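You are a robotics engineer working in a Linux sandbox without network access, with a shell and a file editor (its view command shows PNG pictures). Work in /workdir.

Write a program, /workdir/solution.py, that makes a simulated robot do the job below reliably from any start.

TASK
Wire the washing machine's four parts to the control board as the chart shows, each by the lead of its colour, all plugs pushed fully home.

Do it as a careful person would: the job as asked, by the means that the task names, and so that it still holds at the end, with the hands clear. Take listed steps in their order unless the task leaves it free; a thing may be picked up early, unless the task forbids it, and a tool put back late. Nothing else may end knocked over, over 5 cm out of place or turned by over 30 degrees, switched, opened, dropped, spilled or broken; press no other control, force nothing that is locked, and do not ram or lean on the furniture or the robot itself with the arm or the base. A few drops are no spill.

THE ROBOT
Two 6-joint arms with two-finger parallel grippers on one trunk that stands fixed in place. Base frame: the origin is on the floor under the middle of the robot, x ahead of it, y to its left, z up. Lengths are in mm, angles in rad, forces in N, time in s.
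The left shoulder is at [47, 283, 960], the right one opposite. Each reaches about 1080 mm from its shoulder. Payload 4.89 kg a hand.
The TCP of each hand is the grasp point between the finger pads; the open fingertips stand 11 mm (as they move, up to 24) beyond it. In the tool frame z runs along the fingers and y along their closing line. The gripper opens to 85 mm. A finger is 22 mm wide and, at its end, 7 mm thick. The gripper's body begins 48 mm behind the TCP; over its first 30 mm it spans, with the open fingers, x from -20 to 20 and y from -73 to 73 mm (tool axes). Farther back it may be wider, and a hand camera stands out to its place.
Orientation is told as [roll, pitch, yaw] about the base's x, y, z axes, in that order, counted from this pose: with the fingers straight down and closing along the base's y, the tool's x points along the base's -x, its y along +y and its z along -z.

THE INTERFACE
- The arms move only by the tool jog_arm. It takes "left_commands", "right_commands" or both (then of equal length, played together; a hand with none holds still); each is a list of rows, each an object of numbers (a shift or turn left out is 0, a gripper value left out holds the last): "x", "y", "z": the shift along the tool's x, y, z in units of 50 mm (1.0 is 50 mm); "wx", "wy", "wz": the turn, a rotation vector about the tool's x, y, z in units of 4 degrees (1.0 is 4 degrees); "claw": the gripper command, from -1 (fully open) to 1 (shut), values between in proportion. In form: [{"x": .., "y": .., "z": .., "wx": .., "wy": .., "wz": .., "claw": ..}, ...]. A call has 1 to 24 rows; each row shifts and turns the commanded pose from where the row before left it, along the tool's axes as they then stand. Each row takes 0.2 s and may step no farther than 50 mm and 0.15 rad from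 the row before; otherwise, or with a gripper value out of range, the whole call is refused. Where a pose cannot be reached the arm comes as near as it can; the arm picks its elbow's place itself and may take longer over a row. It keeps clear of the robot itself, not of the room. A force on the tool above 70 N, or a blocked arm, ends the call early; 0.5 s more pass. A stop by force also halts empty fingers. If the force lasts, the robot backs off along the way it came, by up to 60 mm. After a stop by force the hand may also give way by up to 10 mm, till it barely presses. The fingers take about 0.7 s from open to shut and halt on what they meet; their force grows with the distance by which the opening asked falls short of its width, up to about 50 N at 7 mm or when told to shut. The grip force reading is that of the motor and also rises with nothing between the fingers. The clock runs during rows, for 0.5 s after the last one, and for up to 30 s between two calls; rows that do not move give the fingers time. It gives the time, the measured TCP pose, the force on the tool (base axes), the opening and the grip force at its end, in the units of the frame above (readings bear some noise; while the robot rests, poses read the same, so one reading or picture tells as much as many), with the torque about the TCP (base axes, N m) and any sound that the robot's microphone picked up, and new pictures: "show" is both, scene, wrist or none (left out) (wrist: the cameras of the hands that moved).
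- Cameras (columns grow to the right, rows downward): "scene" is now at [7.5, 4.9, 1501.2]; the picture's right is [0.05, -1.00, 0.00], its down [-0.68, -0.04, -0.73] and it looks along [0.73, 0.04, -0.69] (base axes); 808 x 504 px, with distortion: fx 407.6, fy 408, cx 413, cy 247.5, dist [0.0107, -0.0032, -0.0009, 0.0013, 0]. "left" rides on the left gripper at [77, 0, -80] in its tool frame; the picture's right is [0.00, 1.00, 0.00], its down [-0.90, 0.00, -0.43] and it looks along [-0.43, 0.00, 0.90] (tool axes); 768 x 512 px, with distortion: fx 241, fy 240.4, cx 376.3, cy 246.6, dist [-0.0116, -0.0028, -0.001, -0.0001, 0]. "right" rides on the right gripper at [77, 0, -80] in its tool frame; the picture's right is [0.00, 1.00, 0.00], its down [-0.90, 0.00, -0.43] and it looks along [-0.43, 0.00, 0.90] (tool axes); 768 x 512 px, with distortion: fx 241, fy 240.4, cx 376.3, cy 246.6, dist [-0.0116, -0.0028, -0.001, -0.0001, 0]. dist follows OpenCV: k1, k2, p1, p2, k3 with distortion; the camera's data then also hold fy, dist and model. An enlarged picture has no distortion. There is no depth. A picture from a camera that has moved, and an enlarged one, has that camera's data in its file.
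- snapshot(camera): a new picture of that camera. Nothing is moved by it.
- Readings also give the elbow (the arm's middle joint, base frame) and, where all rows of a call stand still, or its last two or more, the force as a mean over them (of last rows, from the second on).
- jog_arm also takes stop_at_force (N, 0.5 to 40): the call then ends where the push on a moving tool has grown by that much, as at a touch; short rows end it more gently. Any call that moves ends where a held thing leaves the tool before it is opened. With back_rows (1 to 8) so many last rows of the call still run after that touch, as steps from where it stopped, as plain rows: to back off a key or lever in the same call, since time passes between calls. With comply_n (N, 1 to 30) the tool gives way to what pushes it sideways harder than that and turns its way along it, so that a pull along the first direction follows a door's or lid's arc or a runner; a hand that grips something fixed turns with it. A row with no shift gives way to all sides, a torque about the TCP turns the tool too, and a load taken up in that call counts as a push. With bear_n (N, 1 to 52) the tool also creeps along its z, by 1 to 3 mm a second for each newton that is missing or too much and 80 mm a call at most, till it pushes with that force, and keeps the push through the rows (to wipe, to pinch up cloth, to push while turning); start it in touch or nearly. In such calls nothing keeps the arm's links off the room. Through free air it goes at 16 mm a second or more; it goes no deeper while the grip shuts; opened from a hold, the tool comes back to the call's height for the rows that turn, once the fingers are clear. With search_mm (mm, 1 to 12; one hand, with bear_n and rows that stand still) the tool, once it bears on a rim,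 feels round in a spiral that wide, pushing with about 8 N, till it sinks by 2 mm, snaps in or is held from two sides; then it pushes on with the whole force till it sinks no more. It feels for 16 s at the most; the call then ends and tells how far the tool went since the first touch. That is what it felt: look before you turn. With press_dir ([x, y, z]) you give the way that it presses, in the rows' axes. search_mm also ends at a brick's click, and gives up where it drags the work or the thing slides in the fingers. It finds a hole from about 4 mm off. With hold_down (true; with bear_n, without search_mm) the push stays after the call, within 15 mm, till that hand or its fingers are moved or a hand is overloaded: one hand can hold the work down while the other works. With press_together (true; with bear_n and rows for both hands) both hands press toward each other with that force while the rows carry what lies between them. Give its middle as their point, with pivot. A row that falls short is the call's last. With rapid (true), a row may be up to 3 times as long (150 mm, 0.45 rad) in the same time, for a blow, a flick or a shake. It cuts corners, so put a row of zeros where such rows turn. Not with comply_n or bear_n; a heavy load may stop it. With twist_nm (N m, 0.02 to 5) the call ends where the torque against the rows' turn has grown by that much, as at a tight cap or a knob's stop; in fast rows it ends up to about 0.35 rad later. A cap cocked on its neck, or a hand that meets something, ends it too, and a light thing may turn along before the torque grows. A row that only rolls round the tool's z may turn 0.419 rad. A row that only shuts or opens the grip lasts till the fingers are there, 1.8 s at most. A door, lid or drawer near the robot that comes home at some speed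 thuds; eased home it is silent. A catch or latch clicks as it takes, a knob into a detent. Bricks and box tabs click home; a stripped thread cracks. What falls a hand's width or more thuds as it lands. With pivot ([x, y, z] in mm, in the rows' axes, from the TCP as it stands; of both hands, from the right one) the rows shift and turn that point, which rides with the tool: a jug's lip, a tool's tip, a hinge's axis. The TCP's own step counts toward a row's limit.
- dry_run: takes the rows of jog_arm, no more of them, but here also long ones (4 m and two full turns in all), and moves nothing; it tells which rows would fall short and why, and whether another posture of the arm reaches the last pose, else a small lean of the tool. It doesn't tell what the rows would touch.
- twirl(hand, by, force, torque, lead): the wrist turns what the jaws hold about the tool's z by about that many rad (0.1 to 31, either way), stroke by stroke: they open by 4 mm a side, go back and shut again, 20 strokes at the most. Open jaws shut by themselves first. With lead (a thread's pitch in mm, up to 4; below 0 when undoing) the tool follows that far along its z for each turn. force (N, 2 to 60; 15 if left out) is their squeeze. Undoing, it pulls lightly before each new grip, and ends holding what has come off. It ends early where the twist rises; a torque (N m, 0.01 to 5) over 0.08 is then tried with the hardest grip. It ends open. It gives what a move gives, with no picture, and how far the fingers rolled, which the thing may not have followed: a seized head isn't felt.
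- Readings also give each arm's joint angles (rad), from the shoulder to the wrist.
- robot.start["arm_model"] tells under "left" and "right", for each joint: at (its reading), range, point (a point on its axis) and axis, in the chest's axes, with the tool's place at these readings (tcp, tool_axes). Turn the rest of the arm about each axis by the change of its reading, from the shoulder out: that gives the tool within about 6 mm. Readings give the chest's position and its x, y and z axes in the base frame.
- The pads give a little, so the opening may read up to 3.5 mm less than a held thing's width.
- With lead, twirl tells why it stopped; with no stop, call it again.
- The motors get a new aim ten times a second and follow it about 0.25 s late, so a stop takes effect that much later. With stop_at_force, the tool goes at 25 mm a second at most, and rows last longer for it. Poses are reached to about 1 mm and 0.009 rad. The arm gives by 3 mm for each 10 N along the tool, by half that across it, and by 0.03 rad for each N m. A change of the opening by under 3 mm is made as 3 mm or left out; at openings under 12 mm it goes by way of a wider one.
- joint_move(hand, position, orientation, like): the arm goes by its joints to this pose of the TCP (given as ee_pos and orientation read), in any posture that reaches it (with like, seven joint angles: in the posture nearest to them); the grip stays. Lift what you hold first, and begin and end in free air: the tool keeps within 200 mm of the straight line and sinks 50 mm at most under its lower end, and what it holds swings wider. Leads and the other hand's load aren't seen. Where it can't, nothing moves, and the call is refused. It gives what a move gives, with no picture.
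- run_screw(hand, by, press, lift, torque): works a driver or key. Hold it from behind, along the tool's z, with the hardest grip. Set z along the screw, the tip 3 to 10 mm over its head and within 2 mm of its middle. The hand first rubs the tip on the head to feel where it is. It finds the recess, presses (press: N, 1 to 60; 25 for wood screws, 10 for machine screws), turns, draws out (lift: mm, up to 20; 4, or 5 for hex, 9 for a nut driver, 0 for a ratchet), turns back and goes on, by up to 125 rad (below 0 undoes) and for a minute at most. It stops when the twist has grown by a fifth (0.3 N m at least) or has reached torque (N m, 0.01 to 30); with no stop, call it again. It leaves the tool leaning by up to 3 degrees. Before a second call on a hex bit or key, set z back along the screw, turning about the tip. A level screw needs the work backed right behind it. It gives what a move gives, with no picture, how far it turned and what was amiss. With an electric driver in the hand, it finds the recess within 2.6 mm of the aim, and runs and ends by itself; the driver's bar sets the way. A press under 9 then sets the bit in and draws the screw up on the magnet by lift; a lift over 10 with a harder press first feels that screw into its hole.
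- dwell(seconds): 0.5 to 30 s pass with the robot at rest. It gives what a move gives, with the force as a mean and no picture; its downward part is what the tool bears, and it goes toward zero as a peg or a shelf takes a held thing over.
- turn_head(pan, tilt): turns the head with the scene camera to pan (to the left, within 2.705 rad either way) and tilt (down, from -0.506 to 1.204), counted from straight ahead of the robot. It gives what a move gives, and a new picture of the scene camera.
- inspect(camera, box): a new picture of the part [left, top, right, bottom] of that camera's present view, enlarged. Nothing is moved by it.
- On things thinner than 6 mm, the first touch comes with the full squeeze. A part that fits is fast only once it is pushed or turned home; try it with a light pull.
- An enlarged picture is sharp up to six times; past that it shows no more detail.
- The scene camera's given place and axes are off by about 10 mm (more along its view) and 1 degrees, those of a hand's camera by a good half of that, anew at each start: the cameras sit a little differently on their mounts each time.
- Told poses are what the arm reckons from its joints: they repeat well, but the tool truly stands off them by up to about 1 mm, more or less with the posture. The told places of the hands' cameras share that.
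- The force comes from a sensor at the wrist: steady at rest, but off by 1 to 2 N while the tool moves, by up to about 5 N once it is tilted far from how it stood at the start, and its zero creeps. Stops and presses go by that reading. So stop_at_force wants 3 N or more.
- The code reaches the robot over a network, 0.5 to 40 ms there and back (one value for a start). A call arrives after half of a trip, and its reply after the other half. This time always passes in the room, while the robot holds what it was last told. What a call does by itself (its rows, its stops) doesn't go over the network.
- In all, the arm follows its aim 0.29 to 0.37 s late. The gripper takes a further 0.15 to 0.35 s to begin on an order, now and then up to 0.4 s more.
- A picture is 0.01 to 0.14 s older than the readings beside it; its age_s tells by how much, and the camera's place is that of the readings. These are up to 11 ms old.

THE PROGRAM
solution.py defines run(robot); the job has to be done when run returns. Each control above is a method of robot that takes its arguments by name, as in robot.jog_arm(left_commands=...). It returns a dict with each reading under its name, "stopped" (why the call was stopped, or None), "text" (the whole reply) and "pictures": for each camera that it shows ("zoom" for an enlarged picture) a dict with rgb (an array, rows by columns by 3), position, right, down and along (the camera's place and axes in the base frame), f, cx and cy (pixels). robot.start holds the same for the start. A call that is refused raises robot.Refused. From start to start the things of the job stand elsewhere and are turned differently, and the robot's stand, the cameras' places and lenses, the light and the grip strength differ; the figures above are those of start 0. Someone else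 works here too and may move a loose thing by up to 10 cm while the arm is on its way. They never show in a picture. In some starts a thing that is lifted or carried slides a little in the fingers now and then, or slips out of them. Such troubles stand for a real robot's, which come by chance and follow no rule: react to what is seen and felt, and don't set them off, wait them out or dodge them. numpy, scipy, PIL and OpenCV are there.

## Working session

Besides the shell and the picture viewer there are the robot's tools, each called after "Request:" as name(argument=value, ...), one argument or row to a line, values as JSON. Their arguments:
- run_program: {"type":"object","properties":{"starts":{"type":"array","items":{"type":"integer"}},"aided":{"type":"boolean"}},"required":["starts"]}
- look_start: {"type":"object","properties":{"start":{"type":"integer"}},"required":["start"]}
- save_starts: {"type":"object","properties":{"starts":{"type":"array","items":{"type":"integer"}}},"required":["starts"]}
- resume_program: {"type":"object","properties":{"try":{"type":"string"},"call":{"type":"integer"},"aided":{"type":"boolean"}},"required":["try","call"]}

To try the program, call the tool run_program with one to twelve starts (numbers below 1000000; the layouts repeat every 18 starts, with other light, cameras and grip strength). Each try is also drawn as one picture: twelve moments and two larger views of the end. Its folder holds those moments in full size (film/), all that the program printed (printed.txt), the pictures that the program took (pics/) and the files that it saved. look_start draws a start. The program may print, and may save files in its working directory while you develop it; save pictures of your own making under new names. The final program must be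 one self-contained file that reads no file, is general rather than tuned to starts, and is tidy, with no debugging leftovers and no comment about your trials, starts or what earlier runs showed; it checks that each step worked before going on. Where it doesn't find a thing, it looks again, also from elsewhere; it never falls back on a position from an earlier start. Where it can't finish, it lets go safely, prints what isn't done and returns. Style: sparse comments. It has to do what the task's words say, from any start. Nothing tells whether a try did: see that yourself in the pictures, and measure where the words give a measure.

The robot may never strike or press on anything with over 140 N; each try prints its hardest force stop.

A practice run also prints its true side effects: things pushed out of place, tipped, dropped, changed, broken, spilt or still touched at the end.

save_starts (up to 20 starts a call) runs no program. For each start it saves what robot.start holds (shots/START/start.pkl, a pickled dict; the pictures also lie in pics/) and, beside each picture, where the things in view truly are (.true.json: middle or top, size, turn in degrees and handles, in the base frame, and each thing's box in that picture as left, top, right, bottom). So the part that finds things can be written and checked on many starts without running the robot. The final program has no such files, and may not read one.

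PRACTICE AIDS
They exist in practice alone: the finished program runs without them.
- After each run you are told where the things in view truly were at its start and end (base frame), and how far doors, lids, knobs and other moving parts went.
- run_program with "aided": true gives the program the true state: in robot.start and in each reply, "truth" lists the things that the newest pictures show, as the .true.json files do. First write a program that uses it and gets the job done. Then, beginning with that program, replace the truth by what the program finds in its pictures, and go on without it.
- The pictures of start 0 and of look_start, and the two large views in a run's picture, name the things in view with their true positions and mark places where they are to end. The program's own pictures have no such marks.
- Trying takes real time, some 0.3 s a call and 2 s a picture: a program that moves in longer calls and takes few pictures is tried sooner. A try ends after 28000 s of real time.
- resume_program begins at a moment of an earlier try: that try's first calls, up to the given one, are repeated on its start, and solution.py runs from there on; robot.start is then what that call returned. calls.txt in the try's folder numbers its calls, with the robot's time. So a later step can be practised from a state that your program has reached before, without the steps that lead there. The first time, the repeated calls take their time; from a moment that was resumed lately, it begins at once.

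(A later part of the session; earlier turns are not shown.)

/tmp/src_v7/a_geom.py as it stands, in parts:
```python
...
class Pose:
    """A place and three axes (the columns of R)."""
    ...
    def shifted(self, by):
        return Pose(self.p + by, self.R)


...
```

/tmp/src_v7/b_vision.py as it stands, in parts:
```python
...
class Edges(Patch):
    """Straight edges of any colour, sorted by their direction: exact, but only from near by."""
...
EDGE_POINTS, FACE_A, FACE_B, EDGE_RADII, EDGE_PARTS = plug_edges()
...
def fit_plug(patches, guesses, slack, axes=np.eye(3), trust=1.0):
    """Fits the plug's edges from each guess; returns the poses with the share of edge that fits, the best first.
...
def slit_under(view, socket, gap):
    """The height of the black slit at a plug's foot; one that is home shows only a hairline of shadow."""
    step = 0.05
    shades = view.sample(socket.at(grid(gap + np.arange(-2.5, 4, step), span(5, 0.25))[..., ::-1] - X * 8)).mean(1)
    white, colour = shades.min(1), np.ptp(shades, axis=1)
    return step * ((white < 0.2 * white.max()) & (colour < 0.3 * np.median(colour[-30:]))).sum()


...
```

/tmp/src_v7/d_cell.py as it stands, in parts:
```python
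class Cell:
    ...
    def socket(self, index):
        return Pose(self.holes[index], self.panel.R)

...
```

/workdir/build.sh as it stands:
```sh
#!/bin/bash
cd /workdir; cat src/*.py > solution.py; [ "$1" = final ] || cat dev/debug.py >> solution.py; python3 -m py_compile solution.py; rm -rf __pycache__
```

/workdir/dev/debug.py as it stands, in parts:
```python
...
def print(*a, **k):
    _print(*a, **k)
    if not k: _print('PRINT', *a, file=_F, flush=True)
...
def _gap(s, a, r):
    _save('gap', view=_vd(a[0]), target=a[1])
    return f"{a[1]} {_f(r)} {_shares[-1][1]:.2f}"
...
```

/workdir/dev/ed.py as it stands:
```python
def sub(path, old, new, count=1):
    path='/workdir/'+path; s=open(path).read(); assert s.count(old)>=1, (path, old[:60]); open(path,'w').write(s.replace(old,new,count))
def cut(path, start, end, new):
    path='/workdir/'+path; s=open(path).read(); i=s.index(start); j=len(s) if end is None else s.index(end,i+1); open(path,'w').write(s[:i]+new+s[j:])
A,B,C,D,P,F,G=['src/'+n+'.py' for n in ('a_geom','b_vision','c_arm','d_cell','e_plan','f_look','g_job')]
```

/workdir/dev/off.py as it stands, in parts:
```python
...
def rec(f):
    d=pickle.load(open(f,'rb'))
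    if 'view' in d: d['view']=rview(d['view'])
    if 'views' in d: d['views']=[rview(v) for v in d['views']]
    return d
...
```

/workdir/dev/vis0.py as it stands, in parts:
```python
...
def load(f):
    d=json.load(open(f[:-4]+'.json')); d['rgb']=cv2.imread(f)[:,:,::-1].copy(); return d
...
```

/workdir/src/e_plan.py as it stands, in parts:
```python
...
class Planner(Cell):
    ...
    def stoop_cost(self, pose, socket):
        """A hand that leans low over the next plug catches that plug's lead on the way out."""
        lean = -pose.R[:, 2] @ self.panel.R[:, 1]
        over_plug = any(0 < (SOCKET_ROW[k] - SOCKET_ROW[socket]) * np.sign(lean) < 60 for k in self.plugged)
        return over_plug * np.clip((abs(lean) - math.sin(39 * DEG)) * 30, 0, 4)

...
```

```bash
cat /tmp/bash_jobs.1000/30a22ccb91fe/stdout /tmp/bash_jobs.1000/30a22ccb91fe/stderr | cut -c1-330
```

```text
2
before == 0 b l15 0.5 U, g r15 7.8 S, g l40 5.1 >5, g r52 4.3 >7, b l15 5.1 S, b r40 3.0 >4, b l52 1.8 >1, y l58 2.6 >2, y r40 2.3 >6, r r15 2.8 S, r r52 1.0 >3, r l58 0.2 >0, 
after == 0 b l15 0.5 U, g r15 7.8 S, g l40 5.1 >5, g r52 4.3 >7, b l15 6.7 S, b r52 4.2 >4, b l52 1.8 >1, y l58 2.6 >2, y r40 2.3 >6, r r15 2.8 S, r r52 1.0 >3, r l58 0.2 >0, 
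before == 1 r r15 6.0 S, r r58 4.3 >3, r l34 4.2 >0, b l15 6.2 S, b l58 4.8 >1, b r40 4.2 >4, g r0 5.9 S, g r64 2.8 >5, g r58 2.1 >7, y r15 3.6 S, y l40 1.9 >2, y r46 0.7 >6, 
after == 1 r r15 6.0 S, r r58 4.3 >3, r l34 4.2 >0, b l15 6.2 S, b l58 4.8 >1, b r40 4.2 >4, g r0 5.9 S, g r64 2.8 >5, g r58 2.1 >7, y r15 3.6 S, y l40 1.9 >2, y r46 0.7 >6, 
before == 2 g l15 1.3 U, b l15 5.4 U, g l15 4.9 S, g r58 3.5 >7, g r52 4.5 >5, b r52 2.8 >4, b l40 2.5 >1, y r15 3.3 S, y l58 1.8 >2, y r58 1.7 >6, r r15 2.6 S, r r58 0.8 >3, r l40 0.7 >0, 
after == 2 g l15 1.3 U, b l15 5.4 U, g l15 4.9 S, g r58 3.5 >7, g r52 4.5 >5, b r52 2.8 >4, b l40 2.5 >1, y r15 3.3 S, y l58 1.8 >2, y r58 1.7 >6, r r15 2.6 S, r r58 0.8 >3, r l40 0.7 >0, 
before == 3 y r15 0.4 U, b l15 7.1 S, b r40 5.6 >4, b l40 4.8 >1, r l15 5.3 S, r r40 3.4 >3, r l46 2.1 >0, g r0 5.3 S, g l40 3.0 >5, g r46 2.2 >7, y r15 7.0 S, y r52 5.6 >6, y l15 6.2 S, y l36f 3.0 >2, 
after == 3 y r15 0.4 U, b l15 7.1 S, b r40 5.6 >4, b l40 4.8 >1, g r0 7.3 S, g l52 4.6 >5, g r46 3.2 >7, r l40 6.0 >0, r l15 6.1 S, r l58 5.0 >3 SPIN-147, y r15 8.8 S, y r58 7.2 >6 SPIN166, y r58 2.1 >2, 
before == 4 g l35 4.6 U, g r15 6.3 S, g l40 5.0 >5, g r58 4.1 >7, b l15 5.2 S, b r58 3.6 >4, b l46 2.1 >1, r r15 3.8 S, r r52 2.1 >3, r l52 1.8 >0, y r15 2.3 S, y l58 0.7 >2, y r40 0.7 >6, 
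after == 4 g l35 4.6 U, g r15 6.3 S, g l40 5.0 >5, g r58 4.1 >7, b l15 5.2 S, b r58 3.6 >4, b l46 2.1 >1, r r15 3.8 S, r r52 2.1 >3, r l52 1.8 >0, y r15 2.3 S, y l58 0.7 >2, y r40 0.7 >6, 
before == 5 b r52 4.1 >4, b l40 3.7 >1, g l15 3.7 S, g r58 2.1 >7, g r58 2.1 >5, r r15 3.8 S, r r58 2.0 >3, r l46 2.0 >0, y r15 3.2 S, y l58 1.5 >2, y r46 0.5 >6, 
after == 5 b r52 4.1 >4, b l40 3.7 >1, g l15 3.7 S, g r58 2.1 >7, g r58 2.1 >5, r r15 3.8 S, r r58 2.0 >3, r l46 2.0 >0, y r15 3.2 S, y l58 1.5 >2, y r46 0.5 >6, 
before == 6 b l15 1.1 U, g r46 7.8 >7, g r52 7.5 >5 SPIN140, b l15 6.4 S, b r46 4.9 >4, b l30f 4.4 >1, y l15 4.1 S, y l58 2.6 >2, y r40 2.3 >6, r r15 2.9 S, r r58 1.2 >3, r l34 0.9 >0, 
after == 6 b l15 1.1 U, g r46 7.8 >7, g r52 7.5 >5 SPIN140, b l15 6.4 S, b r52 4.9 >4, b l30f 4.4 >1, y l15 4.1 S, y l58 2.6 >2, y r40 2.3 >6, r r15 2.9 S, r r58 1.2 >3, r l34 0.9 >0, 
before == 7 b r46 5.1 >4, b l46 4.6 >1, r r15 5.1 S, r r52 3.1 >3, r l52 2.8 >0, g r15 5.4 S, g l40 3.6 >5, g r58 1.6 >7, y l15 2.2 S, y l58 0.7 >2, y r46 0.7 >6, 
after == 7 b r46 5.1 >4, b l46 4.6 >1, r r15 5.1 S, r r52 3.1 >3, r l52 2.8 >0, g l15 6.3 S, g r58 4.8 >7, g r58 4.8 >5 SPIN138, y l15 2.2 S, y l58 0.7 >2, y r46 0.7 >6, 
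before == 8 b r52 4.0 >4, b l52 3.6 >1, r l15 4.7 S, r r40 2.8 >3, r l52 1.8 >0, g r15 5.9 S, g l40 3.7 >5, g r58 1.8 >7, y l15 2.1 S, y l58 0.7 >2, y r46 0.7 >6, 
after == 8 b r52 4.0 >4, b l52 3.6 >1, r l15 5.3 S, r r52 2.6 >3, r l52 1.8 >0, y l15 6.6 S, y l58 5.2 >2, y r46 5.2 >6, g r15 3.8 S, g l58 1.7 >5, g r58 0.2 >7, 
before == 9 b r52 3.8 >4, b l52 3.5 >1, r r15 4.7 S, r r58 3.0 >3, r l52 1.8 >0, g r15 5.2 S, g l15 4.6 S, g l40 2.8 >5, g r58 1.6 >7, y l46 1.1 >2, y r46 0.6 >6, 
after == 9 b r52 3.8 >4, b l52 3.5 >1, r r15 4.7 S, r r58 3.0 >3, r l52 1.8 >0, y l46 5.6 >2, y r46 5.1 >6, g r15 3.6 S, g l58 1.9 >5, g r58 0.2 >7, 
before == 10 b l15 6.4 S, b r46 4.8 >4, b l40 4.1 >1, r r15 4.8 S, r r52 3.1 >3, r l40 2.3 >0, g l15 7.5 S, g r34 6.1 >7, g r46 5.2 >5 SPIN142, y r15 3.1 S, y l58 1.4 >2, y r40 1.2 >6, 
after == 10 b l15 6.4 S, b r46 4.8 >4, b l40 4.1 >1, r r15 4.8 S, r r52 3.1 >3, r l40 2.3 >0, g l15 7.5 S, g r34 6.1 >7, g r46 5.2 >5 SPIN142, y r15 3.1 S, y l58 1.4 >2, y r40 1.2 >6, 
before == 11 y r15 0.3 U, b l15 5.5 U, r l15 6.1 S, r r52 4.5 >3, r l52 4.0 >0, g r15 6.3 S, g l40 4.3 >5, g r58 3.1 >7, b l15 4.0 S, b r46 2.5 >4, b l46 2.0 >1, y l15 2.2 S, y l58 0.7 >2, y r46 0.6 >6, 
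after == 11 y r15 0.3 U, b l15 5.5 U, r l15 6.1 S, r r52 4.5 >3, r l52 4.0 >0, g r15 6.3 S, g l40 4.3 >5, g r58 3.1 >7, b l15 4.1 S, b r52 2.5 >4, b l46 2.0 >1, y l15 2.2 S, y l58 0.7 >2, y r46 0.6 >6, 
before == 12 b r40 5.4 >4, b l46 4.5 >1, g r46 5.3 >7, g r58 4.8 >5 SPIN139, y l15 3.7 S, y l58 2.2 >2, y r46 2.2 >6, r r15 2.4 S, r r58 0.6 >3, r l52 0.3 >0, 
after == 12 b r40 5.4 >4, b l46 4.5 >1, g r46 5.3 >7, g r58 4.8 >5 SPIN139, y l15 3.7 S, y l58 2.2 >2, y r46 2.2 >6, r r15 2.4 S, r r58 0.6 >3, r l52 0.3 >0, 
before == 13 b r40 4.8 >4, b l46 3.5 >1, r r15 4.2 S, r r58 2.4 >3, r l52 1.9 >0, g r15 4.8 S, g l40 3.0 >5, g r58 1.6 >7, y l40 1.3 >2, y r46 0.6 >6, 
after == 13 b r40 4.8 >4, b l46 3.5 >1, r r15 4.2 S, r r58 2.4 >3, r l52 1.9 >0, g r15 5.7 S, g l52 3.1 >5, g r58 2.4 >7, y l40 1.3 >2, y r46 0.6 >6, 
before == 14 g r58 3.7 >7, g r58 3.7 >5, r r15 5.4 S, r r58 3.6 >3, r l46 3.5 >0, b l15 4.1 S, b l58 2.4 >1, b r40 2.4 >4, y r15 2.0 S, y l58 0.5 >2, y r52 0.5 >6, 
after == 14 g r58 3.7 >7, g r58 3.7 >5, r r15 5.4 S, r r58 3.6 >3, r l46 3.5 >0, y r15 6.5 S, y l58 5.0 >2, y r52 5.0 >6, b l15 4.2 S, b l58 2.6 >1, b l15 4.2 S, b l46 4.8 >4 SPIN-147, 
before == 15 y r15 1.0 U, r l15 0.3 U, b r40 4.4 >4, b l46 3.5 >1, r l15 3.6 S, r r58 2.1 >3, r l52 1.8 >0, g r15 5.7 S, g l40 3.7 >5, g r58 1.6 >7, y r15 2.3 S, y l58 0.7 >2, y r46 0.7 >6, 
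after == 15 y r15 1.0 U, r l15 0.3 U, b r40 4.4 >4, b l46 3.5 >1, r l15 3.6 S, r r58 2.1 >3, r l52 1.8 >0, g l15 6.7 S, g r46 5.3 >7, g r58 4.8 >5 SPIN140, y r15 2.3 S, y l58 0.7 >2, y r46 0.7 >6, 
before == 16 g r34 7.0 >7, g l30f 6.1 >5, r l15 6.8 S, r l64 4.0 >3, r l58 3.1 >0, b l15 6.4 S, b r40 4.7 >4, b l52 1.8 >1, y l15 2.2 S, y r58 0.7 >6, y l40 0.7 >2, 
after == 16 g r34 7.0 >7, g l30f 6.1 >5, r l15 6.8 S, r l64 4.0 >3, r l58 3.1 >0, b l15 6.6 S, b l15 4.8 S, b r52 2.8 >4, b l58 1.7 >1, y l15 2.2 S, y r58 0.7 >6, y l40 0.7 >2, 
before == 17 b r46 5.2 >4, b l46 4.6 >1, g r15 4.6 S, g l52 2.9 >5, g r58 1.7 >7, y r15 4.2 S, y l58 2.5 >2, y r46 2.2 >6, r r15 2.3 S, r r58 0.5 >3, r l52 0.3 >0, 
after == 17 b r46 5.2 >4, b l46 4.6 >1, g r15 4.6 S, g l52 2.9 >5, g r58 1.7 >7, y r15 4.2 S, y l58 2.5 >2, y r46 2.2 >6, r r15 2.3 S, r r58 0.5 >3, r l52 0.3 >0, 
```

```bash
cd /workdir && python3 - <<'E'
exec(open('dev/ed.py').read())
sub(P,"* 30, 0, 4)","* 30, 0, 3)")
E
./build.sh
```

```text
(no output)
```

Request:
run_program(
  starts=[57,61,62,63,67,68,69,70,72,65,60,64],
)

```text
start 57: the program ran to its end; ended at 1114 s after 439 calls; force stops 0; side effects: none; picture: runs/032_start57/film.png
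truly, at the start (base frame, mm): red lead middle [742.0, -142.0, 743.0]; red plug middle [692.0, 27.0, 747.0], turned 13.0 degrees; red plug middle [771.0, -317.0, 747.0], turned -167.0 degrees; blue lead middle [738.0, 295.0, 743.0]; blue plug middle [748.0, 471.0, 747.0], turned -3.0 degrees; blue plug middle [728.0, 119.0, 747.0], turned 177.0 degrees; yellow lead middle [758.0, -254.0, 745.0]; yellow plug middle [723.0, -78.0, 747.0], turned 15.0 degrees; yellow plug middle [813.0, -420.0, 747.0], turned -165.0 degrees; green lead middle [784.0, 241.0, 743.0]; green plug middle [800.0, 416.0, 747.0], turned -5.0 degrees; green plug middle [768.0, 65.0, 747.0], turned 175.0 degrees
truly, at the end (base frame, mm): red lead middle [905.0, 192.0, 860.0]; red plug middle [890.0, 314.0, 796.0], turned 0.0 degrees; red plug middle [890.0, 64.0, 796.0], turned -180.0 degrees; blue lead middle [919.0, 121.0, 865.0]; blue plug middle [890.0, 210.0, 796.0], turned 0.0 degrees; blue plug middle [889.0, 16.0, 796.0], turned 180.0 degrees; yellow lead middle [877.0, -9.0, 867.0]; yellow plug middle [890.0, 112.0, 796.0], turned 0.0 degrees; yellow plug middle [890.0, -130.0, 796.0], turned 180.0 degrees; green lead middle [901.0, -139.0, 877.0]; green plug middle [890.0, -32.0, 796.0], turned 0.0 degrees; green plug middle [890.0, -230.0, 796.0], turned 180.0 degrees
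all four leads are wired

start 61: the program ran to its end; ended at 867 s after 338 calls; force stops 0; side effects: none; picture: runs/032_start61/film.png
truly, at the start (base frame, mm): red lead middle [747.0, -240.0, 743.0]; red plug middle [738.0, -63.0, 747.0], turned 3.0 degrees; red plug middle [757.0, -416.0, 747.0], turned -177.0 degrees; blue lead middle [655.0, 205.0, 743.0]; blue plug middle [658.0, 381.0, 747.0], turned -1.0 degrees; blue plug middle [651.0, 28.0, 747.0], turned 179.0 degrees; yellow lead middle [676.0, -241.0, 743.0]; yellow plug middle [648.0, -66.0, 747.0], turned 9.0 degrees; yellow plug middle [704.0, -415.0, 747.0], turned -171.0 degrees; green lead middle [715.0, 239.0, 743.0]; green plug middle [708.0, 415.0, 747.0], turned 2.0 degrees; green plug middle [721.0, 63.0, 747.0], turned -178.0 degrees
truly, at the end (base frame, mm): red lead middle [852.0, 142.0, 861.0]; red plug middle [840.0, 265.0, 796.0], turned 0.0 degrees; red plug middle [840.0, 14.0, 796.0], turned 180.0 degrees; blue lead middle [887.0, 71.0, 831.0]; blue plug middle [840.0, 160.0, 796.0], turned 0.0 degrees; blue plug middle [840.0, -34.0, 796.0], turned 180.0 degrees; yellow lead middle [836.0, -63.0, 866.0]; yellow plug middle [840.0, 62.0, 796.0], turned 0.0 degrees; yellow plug middle [840.0, -180.0, 796.0], turned 180.0 degrees; green lead middle [862.0, -163.0, 854.0]; green plug middle [840.0, -82.0, 796.0], turned 180.0 degrees; green plug middle [840.0, -280.0, 796.0], turned 180.0 degrees
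all four leads are wired

start 62: the program ran to its end; ended at 1381 s after 543 calls; force stops 0; side effects: none; picture: runs/032_start62/film.png
truly, at the start (base frame, mm): red lead middle [735.0, -243.0, 743.0]; red plug middle [739.0, -66.0, 747.0], turned -1.0 degrees; red plug middle [732.0, -419.0, 747.0], turned 179.0 degrees; blue lead middle [659.0, 197.0, 743.0]; blue plug middle [639.0, 372.0, 747.0], turned 7.0 degrees; blue plug middle [679.0, 21.0, 747.0], turned -173.0 degrees; yellow lead middle [699.0, -237.0, 743.0]; yellow plug middle [700.0, -60.0, 747.0], turned 0.0 degrees; yellow plug middle [698.0, -413.0, 747.0], turned 180.0 degrees; green lead middle [764.0, 253.0, 743.0]; green plug middle [801.0, 426.0, 747.0], turned -11.0 degrees; green plug middle [735.0, 79.0, 747.0], turned 169.0 degrees
truly, at the end (base frame, mm): red lead middle [850.0, 142.0, 861.0]; red plug middle [840.0, 265.0, 796.0], turned -1.0 degrees; red plug middle [840.0, 14.0, 796.0], turned 180.0 degrees; blue lead middle [887.0, 71.0, 837.0]; blue plug middle [840.0, 160.0, 796.0], turned 0.0 degrees; blue plug middle [840.0, -35.0, 796.0], turned 180.0 degrees; yellow lead middle [850.0, -66.0, 856.0]; yellow plug middle [839.0, 62.0, 796.0], turned 0.0 degrees; yellow plug middle [840.0, -181.0, 796.0], turned 180.0 degrees; green lead middle [853.0, -163.0, 849.0]; green plug middle [840.0, -82.0, 796.0], turned 179.0 degrees; green plug middle [840.0, -280.0, 796.0], turned -180.0 degrees
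the plug has slipped out of the fingers
the yellow plug can't be reached
the plug has slipped out of the fingers
all four leads are wired

start 63: the program ran to its end; ended at 885 s after 337 calls; force stops 0; side effects: none; picture: runs/032_start63/film.png
truly, at the start (base frame, mm): red lead middle [754.0, -276.0, 743.0]; red plug middle [745.0, -100.0, 747.0], turned 3.0 degrees; red plug middle [763.0, -452.0, 747.0], turned -177.0 degrees; blue lead middle [640.0, 180.0, 743.0]; blue plug middle [641.0, 356.0, 747.0], turned 0.0 degrees; blue plug middle [640.0, 3.0, 747.0], turned 180.0 degrees; yellow lead middle [680.0, -173.0, 743.0]; yellow plug middle [688.0, 4.0, 747.0], turned -2.0 degrees; yellow plug middle [673.0, -349.0, 747.0], turned 178.0 degrees; green lead middle [766.0, 218.0, 743.0]; green plug middle [817.0, 388.0, 747.0], turned -13.0 degrees; green plug middle [740.0, 44.0, 747.0], turned 167.0 degrees
truly, at the end (base frame, mm): red lead middle [854.0, 142.0, 860.0]; red plug middle [840.0, 265.0, 796.0], turned -1.0 degrees; red plug middle [840.0, 14.0, 796.0], turned 180.0 degrees; blue lead middle [885.0, 68.0, 828.0]; blue plug middle [840.0, 160.0, 796.0], turned 0.0 degrees; blue plug middle [840.0, -34.0, 796.0], turned -180.0 degrees; yellow lead middle [856.0, -62.0, 865.0]; yellow plug middle [840.0, 62.0, 796.0], turned 0.0 degrees; yellow plug middle [840.0, -180.0, 796.0], turned 180.0 degrees; green lead middle [853.0, -166.0, 845.0]; green plug middle [840.0, -83.0, 796.0], turned 180.0 degrees; green plug middle [840.0, -280.0, 796.0], turned 180.0 degrees
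all four leads are wired

start 67: the program ran to its end; ended at 823 s after 320 calls; force stops 0; side effects: none; picture: runs/032_start67/film.png
truly, at the start (base frame, mm): red lead middle [753.0, -234.0, 743.0]; red plug middle [751.0, -57.0, 747.0], turned 1.0 degrees; red plug middle [755.0, -410.0, 747.0], turned -179.0 degrees; blue lead middle [671.0, 241.0, 743.0]; blue plug middle [660.0, 417.0, 747.0], turned 3.0 degrees; blue plug middle [681.0, 64.0, 747.0], turned -177.0 degrees; yellow lead middle [664.0, -210.0, 743.0]; yellow plug middle [676.0, -34.0, 747.0], turned -4.0 degrees; yellow plug middle [652.0, -386.0, 747.0], turned 176.0 degrees; green lead middle [754.0, 214.0, 743.0]; green plug middle [762.0, 391.0, 747.0], turned -3.0 degrees; green plug middle [745.0, 38.0, 747.0], turned 177.0 degrees
truly, at the end (base frame, mm): red lead middle [852.0, 141.0, 861.0]; red plug middle [840.0, 265.0, 796.0], turned 0.0 degrees; red plug middle [840.0, 14.0, 796.0], turned 180.0 degrees; blue lead middle [888.0, 72.0, 835.0]; blue plug middle [840.0, 160.0, 796.0], turned 0.0 degrees; blue plug middle [840.0, -34.0, 796.0], turned 180.0 degrees; yellow lead middle [836.0, -64.0, 866.0]; yellow plug middle [840.0, 62.0, 796.0], turned 0.0 degrees; yellow plug middle [840.0, -181.0, 796.0], turned 180.0 degrees; green lead middle [841.0, -190.0, 878.0]; green plug middle [840.0, -82.0, 796.0], turned 0.0 degrees; green plug middle [840.0, -281.0, 796.0], turned 180.0 degrees
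all four leads are wired

start 68: the program ran to its end; ended at 924 s after 361 calls; force stops 0; side effects: none; picture: runs/032_start68/film.png
truly, at the start (base frame, mm): red lead middle [758.0, -339.0, 743.0]; red plug middle [736.0, -164.0, 747.0], turned 7.0 degrees; red plug middle [781.0, -514.0, 747.0], turned -173.0 degrees; blue lead middle [795.0, 260.0, 748.0]; blue plug middle [831.0, 432.0, 747.0], turned -12.0 degrees; blue plug middle [759.0, 87.0, 747.0], turned 168.0 degrees; yellow lead middle [685.0, -330.0, 743.0]; yellow plug middle [675.0, -154.0, 747.0], turned 3.0 degrees; yellow plug middle [695.0, -506.0, 747.0], turned -177.0 degrees; green lead middle [690.0, 103.0, 743.0]; green plug middle [702.0, 279.0, 747.0], turned -4.0 degrees; green plug middle [677.0, -73.0, 747.0], turned 176.0 degrees
truly, at the end (base frame, mm): red lead middle [859.0, 93.0, 856.0]; red plug middle [840.0, 215.0, 796.0], turned 0.0 degrees; red plug middle [840.0, -36.0, 796.0], turned 180.0 degrees; blue lead middle [837.0, 20.0, 877.0]; blue plug middle [840.0, 110.0, 796.0], turned -1.0 degrees; blue plug middle [840.0, -84.0, 796.0], turned -180.0 degrees; yellow lead middle [850.0, -113.0, 868.0]; yellow plug middle [840.0, 11.0, 796.0], turned 0.0 degrees; yellow plug middle [840.0, -230.0, 796.0], turned 180.0 degrees; green lead middle [858.0, -221.0, 872.0]; green plug middle [840.0, -132.0, 796.0], turned 0.0 degrees; green plug middle [840.0, -330.0, 796.0], turned 180.0 degrees
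all four leads are wired

start 69: the program ran to its end; ended at 1055 s after 415 calls; force stops 0; side effects: none; picture: runs/032_start69/film.png
truly, at the start (base frame, mm): red lead middle [720.0, -213.0, 744.0]; red plug middle [723.0, -38.0, 747.0], turned 0.0 degrees; red plug middle [732.0, -384.0, 748.0], turned -168.0 degrees; blue lead middle [672.0, 216.0, 743.0]; blue plug middle [685.0, 392.0, 747.0], turned -4.0 degrees; blue plug middle [660.0, 40.0, 747.0], turned 176.0 degrees; yellow lead middle [695.0, -290.0, 744.0]; yellow plug middle [701.0, -114.0, 747.0], turned -2.0 degrees; yellow plug middle [690.0, -465.0, 747.0], turned 178.0 degrees; green lead middle [757.0, 254.0, 743.0]; green plug middle [784.0, 428.0, 747.0], turned -9.0 degrees; green plug middle [730.0, 79.0, 747.0], turned 171.0 degrees
truly, at the end (base frame, mm): red lead middle [851.0, 142.0, 862.0]; red plug middle [840.0, 264.0, 796.0], turned -1.0 degrees; red plug middle [840.0, 14.0, 796.0], turned 180.0 degrees; blue lead middle [887.0, 71.0, 836.0]; blue plug middle [840.0, 160.0, 796.0], turned 0.0 degrees; blue plug middle [840.0, -34.0, 796.0], turned -180.0 degrees; yellow lead middle [836.0, -63.0, 867.0]; yellow plug middle [840.0, 61.0, 796.0], turned 0.0 degrees; yellow plug middle [840.0, -180.0, 796.0], turned -180.0 degrees; green lead middle [861.0, -163.0, 854.0]; green plug middle [840.0, -82.0, 796.0], turned 180.0 degrees; green plug middle [840.0, -280.0, 796.0], turned 180.0 degrees
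all four leads are wired

start 70: the program ran to its end; ended at 885 s after 347 calls; force stops 0; side effects: none; picture: runs/032_start70/film.png
truly, at the start (base frame, mm): red lead middle [755.0, -151.0, 743.0]; red plug middle [721.0, 23.0, 747.0], turned 11.0 degrees; red plug middle [788.0, -324.0, 747.0], turned -169.0 degrees; blue lead middle [771.0, 389.0, 743.0]; blue plug middle [782.0, 565.0, 747.0], turned -4.0 degrees; blue plug middle [760.0, 213.0, 747.0], turned 176.0 degrees; yellow lead middle [694.0, -65.0, 743.0]; yellow plug middle [705.0, 111.0, 747.0], turned -4.0 degrees; yellow plug middle [686.0, -241.0, 747.0], turned 177.0 degrees; green lead middle [687.0, 222.0, 743.0]; green plug middle [717.0, 395.0, 747.0], turned -10.0 degrees; green plug middle [655.0, 48.0, 747.0], turned 170.0 degrees
truly, at the end (base frame, mm): red lead middle [841.0, 236.0, 862.0]; red plug middle [840.0, 365.0, 796.0], turned 0.0 degrees; red plug middle [840.0, 113.0, 796.0], turned 180.0 degrees; blue lead middle [882.0, 170.0, 856.0]; blue plug middle [840.0, 260.0, 796.0], turned 0.0 degrees; blue plug middle [840.0, 66.0, 796.0], turned 180.0 degrees; yellow lead middle [847.0, 43.0, 865.0]; yellow plug middle [840.0, 162.0, 796.0], turned 0.0 degrees; yellow plug middle [840.0, -80.0, 796.0], turned 180.0 degrees; green lead middle [873.0, -74.0, 857.0]; green plug middle [840.0, 18.0, 796.0], turned 0.0 degrees; green plug middle [840.0, -180.0, 796.0], turned 180.0 degrees
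all four leads are wired

start 72: the program ran to its end; ended at 956 s after 369 calls; force stops 0; side effects: none; picture: runs/032_start72/film.png
truly, at the start (base frame, mm): red lead middle [753.0, -239.0, 743.0]; red plug middle [736.0, -63.0, 747.0], turned 6.0 degrees; red plug middle [771.0, -414.0, 747.0], turned -174.0 degrees; blue lead middle [753.0, 346.0, 744.0]; blue plug middle [758.0, 524.0, 747.0], turned 1.0 degrees; blue plug middle [767.0, 171.0, 747.0], turned -179.0 degrees; yellow lead middle [660.0, -119.0, 743.0]; yellow plug middle [640.0, 57.0, 747.0], turned 6.0 degrees; yellow plug middle [679.0, -294.0, 747.0], turned -174.0 degrees; green lead middle [724.0, 189.0, 743.0]; green plug middle [764.0, 361.0, 747.0], turned -13.0 degrees; green plug middle [684.0, 17.0, 747.0], turned 167.0 degrees
truly, at the end (base frame, mm): red lead middle [837.0, 190.0, 862.0]; red plug middle [840.0, 315.0, 796.0], turned 0.0 degrees; red plug middle [840.0, 64.0, 796.0], turned -179.0 degrees; blue lead middle [878.0, 111.0, 861.0]; blue plug middle [840.0, 210.0, 796.0], turned 0.0 degrees; blue plug middle [840.0, 16.0, 796.0], turned 180.0 degrees; yellow lead middle [835.0, -14.0, 862.0]; yellow plug middle [840.0, 112.0, 796.0], turned 0.0 degrees; yellow plug middle [840.0, -130.0, 796.0], turned -180.0 degrees; green lead middle [866.0, -125.0, 871.0]; green plug middle [840.0, -32.0, 796.0], turned 0.0 degrees; green plug middle [840.0, -230.0, 796.0], turned -180.0 degrees
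all four leads are wired

start 65: the program ran to its end; ended at 1026 s after 398 calls; force stops 0; side effects: none; picture: runs/032_start65/film.png
truly, at the start (base frame, mm): red lead middle [723.0, -253.0, 743.0]; red plug middle [723.0, -78.0, 747.0], turned 1.0 degrees; red plug middle [724.0, -427.0, 747.0], turned -178.0 degrees; blue lead middle [682.0, 233.0, 744.0]; blue plug middle [682.0, 409.0, 747.0], turned -1.0 degrees; blue plug middle [673.0, 56.0, 748.0], turned 172.0 degrees; yellow lead middle [713.0, -277.0, 744.0]; yellow plug middle [662.0, -105.0, 747.0], turned 9.0 degrees; yellow plug middle [772.0, -445.0, 747.0], turned -166.0 degrees; green lead middle [681.0, 156.0, 743.0]; green plug middle [715.0, 329.0, 747.0], turned -11.0 degrees; green plug middle [647.0, -16.0, 747.0], turned 170.0 degrees
truly, at the end (base frame, mm): red lead middle [855.0, 141.0, 859.0]; red plug middle [840.0, 265.0, 796.0], turned 0.0 degrees; red plug middle [840.0, 14.0, 796.0], turned 180.0 degrees; blue lead middle [847.0, 71.0, 878.0]; blue plug middle [840.0, 160.0, 796.0], turned 0.0 degrees; blue plug middle [840.0, -34.0, 796.0], turned -180.0 degrees; yellow lead middle [825.0, -65.0, 864.0]; yellow plug middle [840.0, 62.0, 796.0], turned 0.0 degrees; yellow plug middle [840.0, -180.0, 796.0], turned 180.0 degrees; green lead middle [843.0, -191.0, 877.0]; green plug middle [840.0, -82.0, 796.0], turned 0.0 degrees; green plug middle [840.0, -281.0, 796.0], turned 180.0 degrees
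all four leads are wired

start 60: the program ran to its end; ended at 902 s after 353 calls; force stops 0; side effects: none; picture: runs/032_start60/film.png
truly, at the start (base frame, mm): red lead middle [816.0, -323.0, 743.0]; red plug middle [795.0, -148.0, 747.0], turned 7.0 degrees; red plug middle [837.0, -498.0, 747.0], turned -173.0 degrees; blue lead middle [750.0, 214.0, 743.0]; blue plug middle [747.0, 390.0, 747.0], turned 1.0 degrees; blue plug middle [752.0, 37.0, 747.0], turned -179.0 degrees; yellow lead middle [714.0, -242.0, 743.0]; yellow plug middle [695.0, -66.0, 747.0], turned 6.0 degrees; yellow plug middle [733.0, -417.0, 747.0], turned -174.0 degrees; green lead middle [776.0, 66.0, 743.0]; green plug middle [786.0, 241.0, 747.0], turned -6.0 degrees; green plug middle [748.0, -110.0, 747.0], turned 174.0 degrees
truly, at the end (base frame, mm): red lead middle [888.0, 92.0, 862.0]; red plug middle [890.0, 215.0, 796.0], turned 0.0 degrees; red plug middle [890.0, -36.0, 796.0], turned -180.0 degrees; blue lead middle [936.0, 21.0, 841.0]; blue plug middle [890.0, 110.0, 796.0], turned 0.0 degrees; blue plug middle [890.0, -84.0, 796.0], turned 180.0 degrees; yellow lead middle [883.0, -110.0, 861.0]; yellow plug middle [890.0, 12.0, 796.0], turned 0.0 degrees; yellow plug middle [890.0, -230.0, 796.0], turned 180.0 degrees; green lead middle [922.0, -216.0, 851.0]; green plug middle [890.0, -132.0, 796.0], turned 180.0 degrees; green plug middle [890.0, -330.0, 796.0], turned 180.0 degrees
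all four leads are wired

start 64: the program ran to its end; ended at 979 s after 390 calls; force stops 0; side effects: none; picture: runs/032_start64/film.png
truly, at the start (base frame, mm): red lead middle [787.0, -205.0, 743.0]; red plug middle [774.0, -29.0, 747.0], turned 4.0 degrees; red plug middle [800.0, -381.0, 747.0], turned -176.0 degrees; blue lead middle [727.0, 236.0, 743.0]; blue plug middle [757.0, 409.0, 747.0], turned -10.0 degrees; blue plug middle [696.0, 62.0, 747.0], turned 170.0 degrees; yellow lead middle [731.0, -276.0, 743.0]; yellow plug middle [724.0, -100.0, 747.0], turned 3.0 degrees; yellow plug middle [739.0, -452.0, 747.0], turned -177.0 degrees; green lead middle [823.0, 213.0, 743.0]; green plug middle [836.0, 390.0, 747.0], turned -3.0 degrees; green plug middle [817.0, 37.0, 747.0], turned 177.0 degrees
truly, at the end (base frame, mm): red lead middle [909.0, 142.0, 842.0]; red plug middle [891.0, 265.0, 796.0], turned 0.0 degrees; red plug middle [890.0, 14.0, 796.0], turned 180.0 degrees; blue lead middle [899.0, 71.0, 878.0]; blue plug middle [890.0, 160.0, 796.0], turned 0.0 degrees; blue plug middle [890.0, -34.0, 796.0], turned 180.0 degrees; yellow lead middle [876.0, -64.0, 865.0]; yellow plug middle [890.0, 62.0, 796.0], turned 0.0 degrees; yellow plug middle [890.0, -180.0, 796.0], turned -180.0 degrees; green lead middle [914.0, -163.0, 854.0]; green plug middle [890.0, -82.0, 796.0], turned 180.0 degrees; green plug middle [890.0, -280.0, 796.0], turned 180.0 degrees
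the plug has slipped out of the fingers
all four leads are wired
```

```bash
cd /workdir; cp -r src /tmp/src_v8; python3 dev/sum.py runs/032* | sed -E 's/ la0\.[0-9]+//; s/ o1[78]\.[0-9]//; s/, /,/g' | grep -E "^==|!!|STOP|AGAIN|BACK|UNPLUG|HOIST|tip" | cut -c1-300; python3 dev/sum.py runs/032_start62 | cut -c1-200
```

```text
== runs/032_start57 PRINT all four leads are wired
@95 b (-130,-82,8|-85,0,1)0.69 5.4 r40w18 4 mg0.86 STOP@113 b20 STOP@114(it sank and bears again,or is held from) e-8 b30 b38 <snap>
@269 g (-137,24,8|85,-0,-1)0.68 3.5 l52w18 5 mg0.84 STOP@288 e-7 b30 <snap>
@297 g (-145,-313,9|-130,-4,0)0.70 2.1 r52w18 7 mg0.74 STOP@315 e-4 b30 <snap>
@396 y (-140,-155,10|-125,-10,0)0.71 0.8 r40w18 6 mg0.86 e-7 b30 <snap> g0:0.47,0.05 g1:0.18,0.25 g2:0.20,0.00 g3:0.16,0.10 g4:0.44,0.20 g5:0.25,0.00 g6:0.57,0.00 g7:0.35,0.00 !! all four leads are wired
== runs/032_start60 PRINT all four leads are wired
@311 r (-137,281,8|120,-0,0)0.66 0.6 l46w18 0 mg0.80 e-7 b30 <snap> g0:0.46,0.00 g1:0.49,0.40 g2:0.45,0.00 g3:-0.01,0.00 g4:0.27,0.20 g5:0.12,0.00 g6:0.12,0.00 g7:0.29,0.00 !! all four leads are wired
== runs/032_start61 PRINT all four leads are wired
@266 y (-160,83,8|96,0,-0)0.69 0.8 l58w18 2 mg0.69 STOP@285 b20 <snap> STOP@286(it sank and bears again,or is held from) e-12 b30
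@295 y (-123,-184,8|-124,0,-0)0.71 0.5 r46w18 6 mg0.83 e-7True[-0.1,1.7] b30 <snap> g0:-0.21,0.00 g1:-0.01,0.20 g2:0.14,0.00 g3:-0.28,0.10 g4:-0.35,0.00 g5:-0.23,0.00 g6:-0.10,0.00 g7:-0.01,0.00 !! all four leads are wired
== runs/032_start62 PRINT all four leads are wired
@38 b (-161,34,8|-83,-0,0)0.74 4.0 r46w18 4 mg0.79 STOP@58 b20 STOP@59(it sank and bears again,or is held from) e-8 b30 <snap>
@212 y (-159,83,8|96,0,-0)0.74 5.3 l58w18 2 tip10 mg0.80 STOP@231 b20 STOP@232(it sank and bears again,or is held from) e-7 b30 b38 <snap>
@242 y (-124,-182,8|-124,0,-0)0.72 5.0 r46w18 6 mg0.80 STOP@259(the held thing left the tool; the comman) !! the plug has slipped out of the fingers
@264 y (-4,-229,28|-92,-30,-0)0.77 inf None None !! the yellow plug can't be reached o14.8 <pop> UNPLUG
@317 y (-185,93,12|152,-16,90)0.77 5.3 r58w15 2 o14.8 mg0.82 STOP@336 b20 STOP@337(it sank and bears again,or is held from) e-8 b30 <snap>
@345 y (-140,-174,8|-129,0,-0)0.73 5.2 r52w18 6 mg0.81 STOP@361(the held thing left the tool; the comman) !! the plug has slipped out of the fingers
@465 g (-135,-14,8|120,0,0)0.64 2.5 r58w18 5 mg0.85 e-7 b30 <snap> g0:-0.16,0.15 g1:0.02,0.35 g2:-0.12,0.20 g3:-0.06,0.25 g4:-0.20,0.25 g5:0.15,0.05 g6:0.52,0.40 g7:0.85,0.00 o15.3 b30 b38 b36 b52 BACK [ 1.2  0.2 23.7] open 8.4 AGAIN g0:0.02,0.20 g1:0.04,0.30 g2:-0.13,0.15 g3:0.02,0.20 g4:0.14,0.30 
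== runs/032_start63 PRINT all four leads are wired
@114 r (-108,-62,7|-88,-0,1)0.69 3.1 r58w18 3 mg0.84 STOP@133 b20 STOP@134(it sank and bears again,or is held from) e-7 b30 b38 <snap>
@143 r (-106,291,8|112,-0,-0)0.73 1.5 l58w18 0 mg0.85 STOP@161 e-6 b30 <snap>
@294 g (-143,-18,7|126,-0,-0)0.69 2.4 r58w18 5 mg0.83 e-7 b30 <snap> g0:0.15,0.05 g1:0.35,0.30 g2:0.25,0.15 g3:0.37,0.35 g4:-0.43,0.00 g5:-0.01,0.00 g6:-0.39,0.05 g7:-0.18,0.00 !! all four leads are wired
== runs/032_start64 PRINT all four leads are wired
@134 b (-193,75,8|-100,-0,0)0.74 7.0 l15w18 (-160,-40,8|-93,-0,0) <thud> STOP@147(the held thing left the tool; the comman) !! the plug has slipped out of the fingers
@271 g (-131,-9,8|120,-0,-0)0.68 5.4 r46w18 5 mg0.80 STOP@289 e-7 b30 <snap>
@347 y (-138,-173,8|-127,-0,-0)0.75 1.1 r40w18 6 mg0.88 e-7 b30 <snap> g0:1.09,0.55 g1:0.56,0.45 g2:0.13,0.10 g3:0.32,0.15 g4:0.91,0.40 g5:0.68,0.40 g6:0.73,0.15 g7:0.49,0.00 !! all four leads are wired
== runs/032_start65 PRINT all four leads are wired
@355 y (-135,-178,8|-127,0,-0)0.74 0.5 r46w18 6 mg0.84 e-7 b30 <snap> g0:0.50,0.15 g1:0.45,0.25 g2:-0.07,0.00 g3:0.67,0.15 g4:-0.11,0.30 g5:-0.34,0.00 g6:-0.01,0.15 g7:0.53,0.15 !! all four leads are wired
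== runs/032_start67 PRINT all four leads are wired
@277 y (-150,-171,8|-131,-1,-0)0.72 0.5 r52w18 6 mg0.78 e-7 b30 <snap> g0:0.08,0.00 g1:-0.04,0.25 g2:0.08,0.05 g3:0.22,0.05 g4:-0.21,0.10 g5:0.01,0.10 g6:-0.13,0.20 g7:0.05,0.25 !! all four leads are wired
== runs/032_start68 PRINT all four leads are wired
@38 g (-162,-10,8|-94,0,1)0.68 3.7 r58w18 7 tip7 mg0.78 STOP@56 b20 STOP@57(it sank and bears again,or is held from) e-8 b30 b38 b36 <snap> BACK [ 0.1  0.8 23.7] open 8.4
@319 b (-116,243,8|113,-0,0)0.70 0.4 l52w18 1 mg0.83 e-7 b30 <snap> g0:-0.28,0.00 g1:0.08,0.15 g2:0.22,0.40 g3:0.14,0.10 g4:0.30,0.20 g5:0.30,0.00 g6:0.37,0.25 g7:0.58,0.00 !! all four leads are wired
== runs/032_start69 PRINT all four leads are wired
@372 y (-141,-174,8|-128,0,-0)0.72 0.5 r46w18 6 tip-5 mg0.82 e-7 b30 <snap> g0:0.68,0.20 g1:0.28,0.30 g2:0.61,0.30 g3:0.80,0.20 g4:-0.30,0.00 g5:0.04,0.00 g6:-0.17,0.00 g7:0.03,0.00 !! all four leads are wired
== runs/032_start70 PRINT all four leads are wired
@141 b (-110,229,10|120,-7,-1)0.68 1.6 l58w18 1 tip10 mg0.75 STOP@159 b20 STOP@160(it sank and bears again,or is held from) e-7True[-0.4,2.5] b30 b38 <snap>
@244 r (-118,-69,8|101,0,-0)0.68 2.0 l34w18 0 mg0.80 STOP@262 e-7 b30 <snap>
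@270 r (-130,23,8|-127,0,0)0.73 0.9 l58w18 3 mg0.80 e-7 b30 <snap> g0:0.74,0.00 g1:0.85,0.35 g2:1.57,0.20 g3:0.26,0.00 g4:0.72,0.25 g5:0.80,0.00 g6:0.23,0.00 g7:0.15,0.00 o15.1 b30 b38 b36 b52 BACK [ 0.7  0.8 24.3] open 8.9 AGAIN g0:0.72,0.00 g1:0.99,0.30 g2:0.60,0.00 g3:0.89,0.05 g4:0.80,0.25 g5:0.
== runs/032_start72 PRINT all four leads are wired
@292 r (-149,271,8|122,-0,-0)0.72 0.1 l58w18 0 mg0.87 e-7 b30 <snap> g0:0.22,0.00 g1:-0.09,0.35 g2:-0.41,0.30 g3:-0.27,0.05 g4:-0.06,0.25 g5:0.18,0.00 g6:1.35,0.05 g7:-0.11,0.00 o14.8 b30 b38 b36 b52 BACK [ 0.1  0.7 24.1] open 8.4 AGAIN g0:-0.15,0.05 g1:0.18,0.35 g2:-0.16,0.25 g3:-0.31,0.05 g4:-0.04
== runs/032_start62 PRINT all four leads are wired
@38 b (-161,34,8|-83,-0,0)0.74 4.0 r46w18 4 la0.87 o18.1 mg0.79 STOP@58 b20 STOP@59(it sank and bears again, or is held from) e-8 b30 <snap>
@68 b (-158,217,8|127,-0,0)0.74 3.3 l58w18 1 la0.85 o18.1 mg0.84 e-6 b30 <snap>
@95 r (-101,-58,8|89,0,-1)0.74 6.8 l15w18 (-160,360,8|93,-0,0) la0.81[0.1, -1.8] o18.1
@117 r (-127,19,8|-86,-0,0)0.74 4.9 l15w18 (-100,0,8|-82,-0,0) la0.82 o18.1
@136 r (-98,0,8|-78,0,1)0.72 2.8 r52w18 3 la0.88 o18.1 mg0.80 e-7 b30 <snap>
@164 r (-136,279,8|120,0,0)0.71 1.6 l58w18 0 la0.85 o18.1 mg0.86 e-7 b30 <snap>
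@191 y (-141,-46,8|90,0,-1)0.75 6.6 l15w18 (-160,80,8|92,-0,0) la0.80[0.2, -2.1] o18.1
@212 y (-159,83,8|96,0,-0)0.74 5.3 l58w18 2 la0.85 o18.1 tip10 mg0.80 STOP@231 b20 STOP@232(it sank and bears again, or is held from) e-7 b30 b38 <snap>
@242 y (-124,-182,8|-124,0,-0)0.72 5.0 r46w18 6 la0.87 o18.1 mg0.80 STOP@259(the held thing left the tool; the comman) !! the plug has slipped out of the fingers
@264 y (-4,-229,28|-92,-30,-0)0.77 inf None None !! the yellow plug can't be reached o14.8 <pop> UNPLUG
@296 y (-170,45,8|-45,-0,0)0.73 8.2 l15fw18 (-160,-200,8|-41,-0,0) la0.76 o18.1
@317 y (-185,93,12|152,-16,90)0.77 5.3 r58w15 2 la0.80 o14.8 mg0.82 STOP@336 b20 STOP@337(it sank and bears again, or is held from) e-8 b30 <snap>
@345 y (-140,-174,8|-129,0,-0)0.73 5.2 r52w18 6 la0.88 o18.1 mg0.81 STOP@361(the held thing left the tool; the comman) !! the plug has slipped out of the fingers
@368 y (-77,-192,8|-88,-1,0)0.75 4.5 r58w18 6 la0.85 o18.1 mg0.84 e-7 b30 <snap>
@396 g (-105,92,8|-101,0,1)0.67 3.9 r15w18 (-160,-320,8|-97,-0,0) la0.75 o18.1
@418 g (-127,21,8|85,-0,-1)0.69 3.3 l15w18 (-160,40,8|90,-0,0) la0.74[-0.1, -1.6] o18.1
@437 g (-158,-301,8|-92,-0,1)0.69 2.3 r58w18 7 la0.82 o18.1 mg0.84 e-6 b30 <snap>
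@465 g (-135,-14,8|120,0,0)0.64 2.5 r58w18 5 la0.79 o18.1 mg0.85 e-7 b30 <snap> g0:-0.16,0.15 g1:0.02,0.35 g2:-0.12,0.20 g3:-0.06,0.25 g4:-0.20,0.25 g5:0.15,0.05 g6:0.52,0.40 g7:0.85,0.00 o15.3 b30 b3
```

```bash
cd /workdir && cat > dev/g6.py <<'E'
exec(open('/workdir/dev/off.py').read())
import os
rows=[]
for f in sorted(glob.glob('/workdir/runs/0[23][0-9]*/rec_*_gap.pkl')):
    d=rec(f); k=d['target']; socket=Pose(d['holes'][k],d['panel'][1]); v=d['view']
    wide=socket.R[:,0]; seat=Pose(socket.p+Z*12,np.column_stack([-Z,wide,np.cross(-Z,wide)]))
    E=Edges(v,seat.p); T=1.0*(EDGE_PARTS!='nose')
    out=[]
    for G,slack in (([seat.shifted(Z*g_) for g_ in range(12)],[0.5,0.5,10,0.01,0.01,0.02]),
                    ([seat.shifted(Z*g_) for g_ in np.arange(-1,12,0.5)],[0.5,0.5,10,0.01,0.01,0.02]),
                    ([seat.shifted(socket.R@[0,s,g_]) for g_ in np.arange(-1,12,0.5) for s in (-1,0,1)],[0.1,2,10,0.05,0.01,0.02])):
        p,s=fit_plug([E],G,slack,socket.R,trust=T)[0]; out+=[p.p[2]-seat.p[2],s]
    rows.append((f[14:25],d['call'],k,*out,slit_under(v,socket,out[4])))
pickle.dump(rows,open('/tmp/gaps2.pkl','wb'))
E
python3 dev/g6.py; python3 - <<'E'
import pickle,numpy as np,collections
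rows=pickle.load(open('/tmp/gaps2.pkl','rb')); rows=[r for r in rows if r[4]>0.3]
by=collections.defaultdict(list)
for r in rows: by[r[0],r[2]>3].append(r[3:9:2])
run=collections.defaultdict(list)
for r in rows: run[r[0]].append(r[3:9:2])
D=np.array([np.array(r[3:9:2])-np.median(np.minimum(run[r[0]],0.8),0) for r in rows])
print(len(rows)); print(np.round(np.percentile(D,[0,5,50,90,95,97],axis=0),2).T)
for i in np.argsort(-D.max(1))[:24]: print(rows[i][:3],np.round(D[i],2),np.round(rows[i][4:9:2],2),round(rows[i][9],2))
E
```

```text
429
[[-1.07 -0.46  0.    0.4   0.54  0.72]
 [-1.04 -0.49  0.    0.35  0.49  0.65]
 [-0.78 -0.48  0.    0.35  0.49  0.62]]
('020_start26', 239, 2) [7.88 7.88 7.88] [0.37 0.37 0.37] 0.0
('031_start27', 286, 4) [6.21 6.21 6.17] [0.56 0.56 0.72] 0.0
('031_start53', 379, 3) [2.   2.01 1.97] [0.69 0.69 0.8 ] 0.3
('020_start35', 330, 4) [1.63 1.63 1.62] [0.81 0.81 0.81] 0.75
('032_start72', 331, 6) [1.4  0.43 0.45] [0.75 0.78 0.79] 0.05
('020_start22', 447, 2) [1.38 1.19 0.74] [0.72 0.72 0.73] 0.9
('031_start21', 392, 2) [1.12 0.97 0.28] [0.67 0.68 0.83] 0.25
('020_start35', 332, 5) [1.04 1.04 1.05] [0.8 0.8 0.8] 0.45
('032_start70', 300, 2) [ 0.84 -0.16 -0.17] [0.73 0.78 0.79] 0.2
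('032_start62', 507, 7) [0.82 0.8  0.78] [0.76 0.76 0.77] 0.0
('031_start53', 388, 7) [0.81 0.81 0.8 ] [0.76 0.76 0.77] 0.5
('025_start26', 562, 5) [0.77 0.63 0.61] [0.79 0.79 0.79] 0.5
('031_start53', 431, 7) [0.73 0.73 0.69] [0.79 0.79 0.79] 0.0
('031_start52', 311, 7) [0.71 0.73 0.72] [0.79 0.79 0.8 ] 0.0
('032_start72', 366, 6) [0.69 0.69 0.71] [0.77 0.77 0.81] 0.0
('032_start62', 538, 5) [0.71 0.69 0.68] [0.78 0.78 0.78] 0.0
('027_start43', 355, 3) [0.54 0.65 0.33] [0.79 0.79 0.79] 0.35
('027_start41', 326, 3) [0.65 0.33 0.3 ] [0.78 0.82 0.82] 0.35
('032_start69', 405, 3) [0.64 0.38 0.41] [0.78 0.83 0.83] 0.2
('031_start52', 309, 6) [0.62 0.64 0.64] [0.83 0.83 0.84] 0.1
('027_start36', 383, 4) [0.59 0.59 0.62] [0.68 0.68 0.8 ] 0.45
('031_start50', 357, 0) [0.56 0.56 0.57] [0.81 0.81 0.81] 0.35
('031_start21', 396, 4) [0.52 0.37 0.55] [0.82 0.82 0.83] 0.25
('027_start38', 366, 1) [ 0.54 -0.07 -0.09] [0.71 0.75 0.76] 0.3
```

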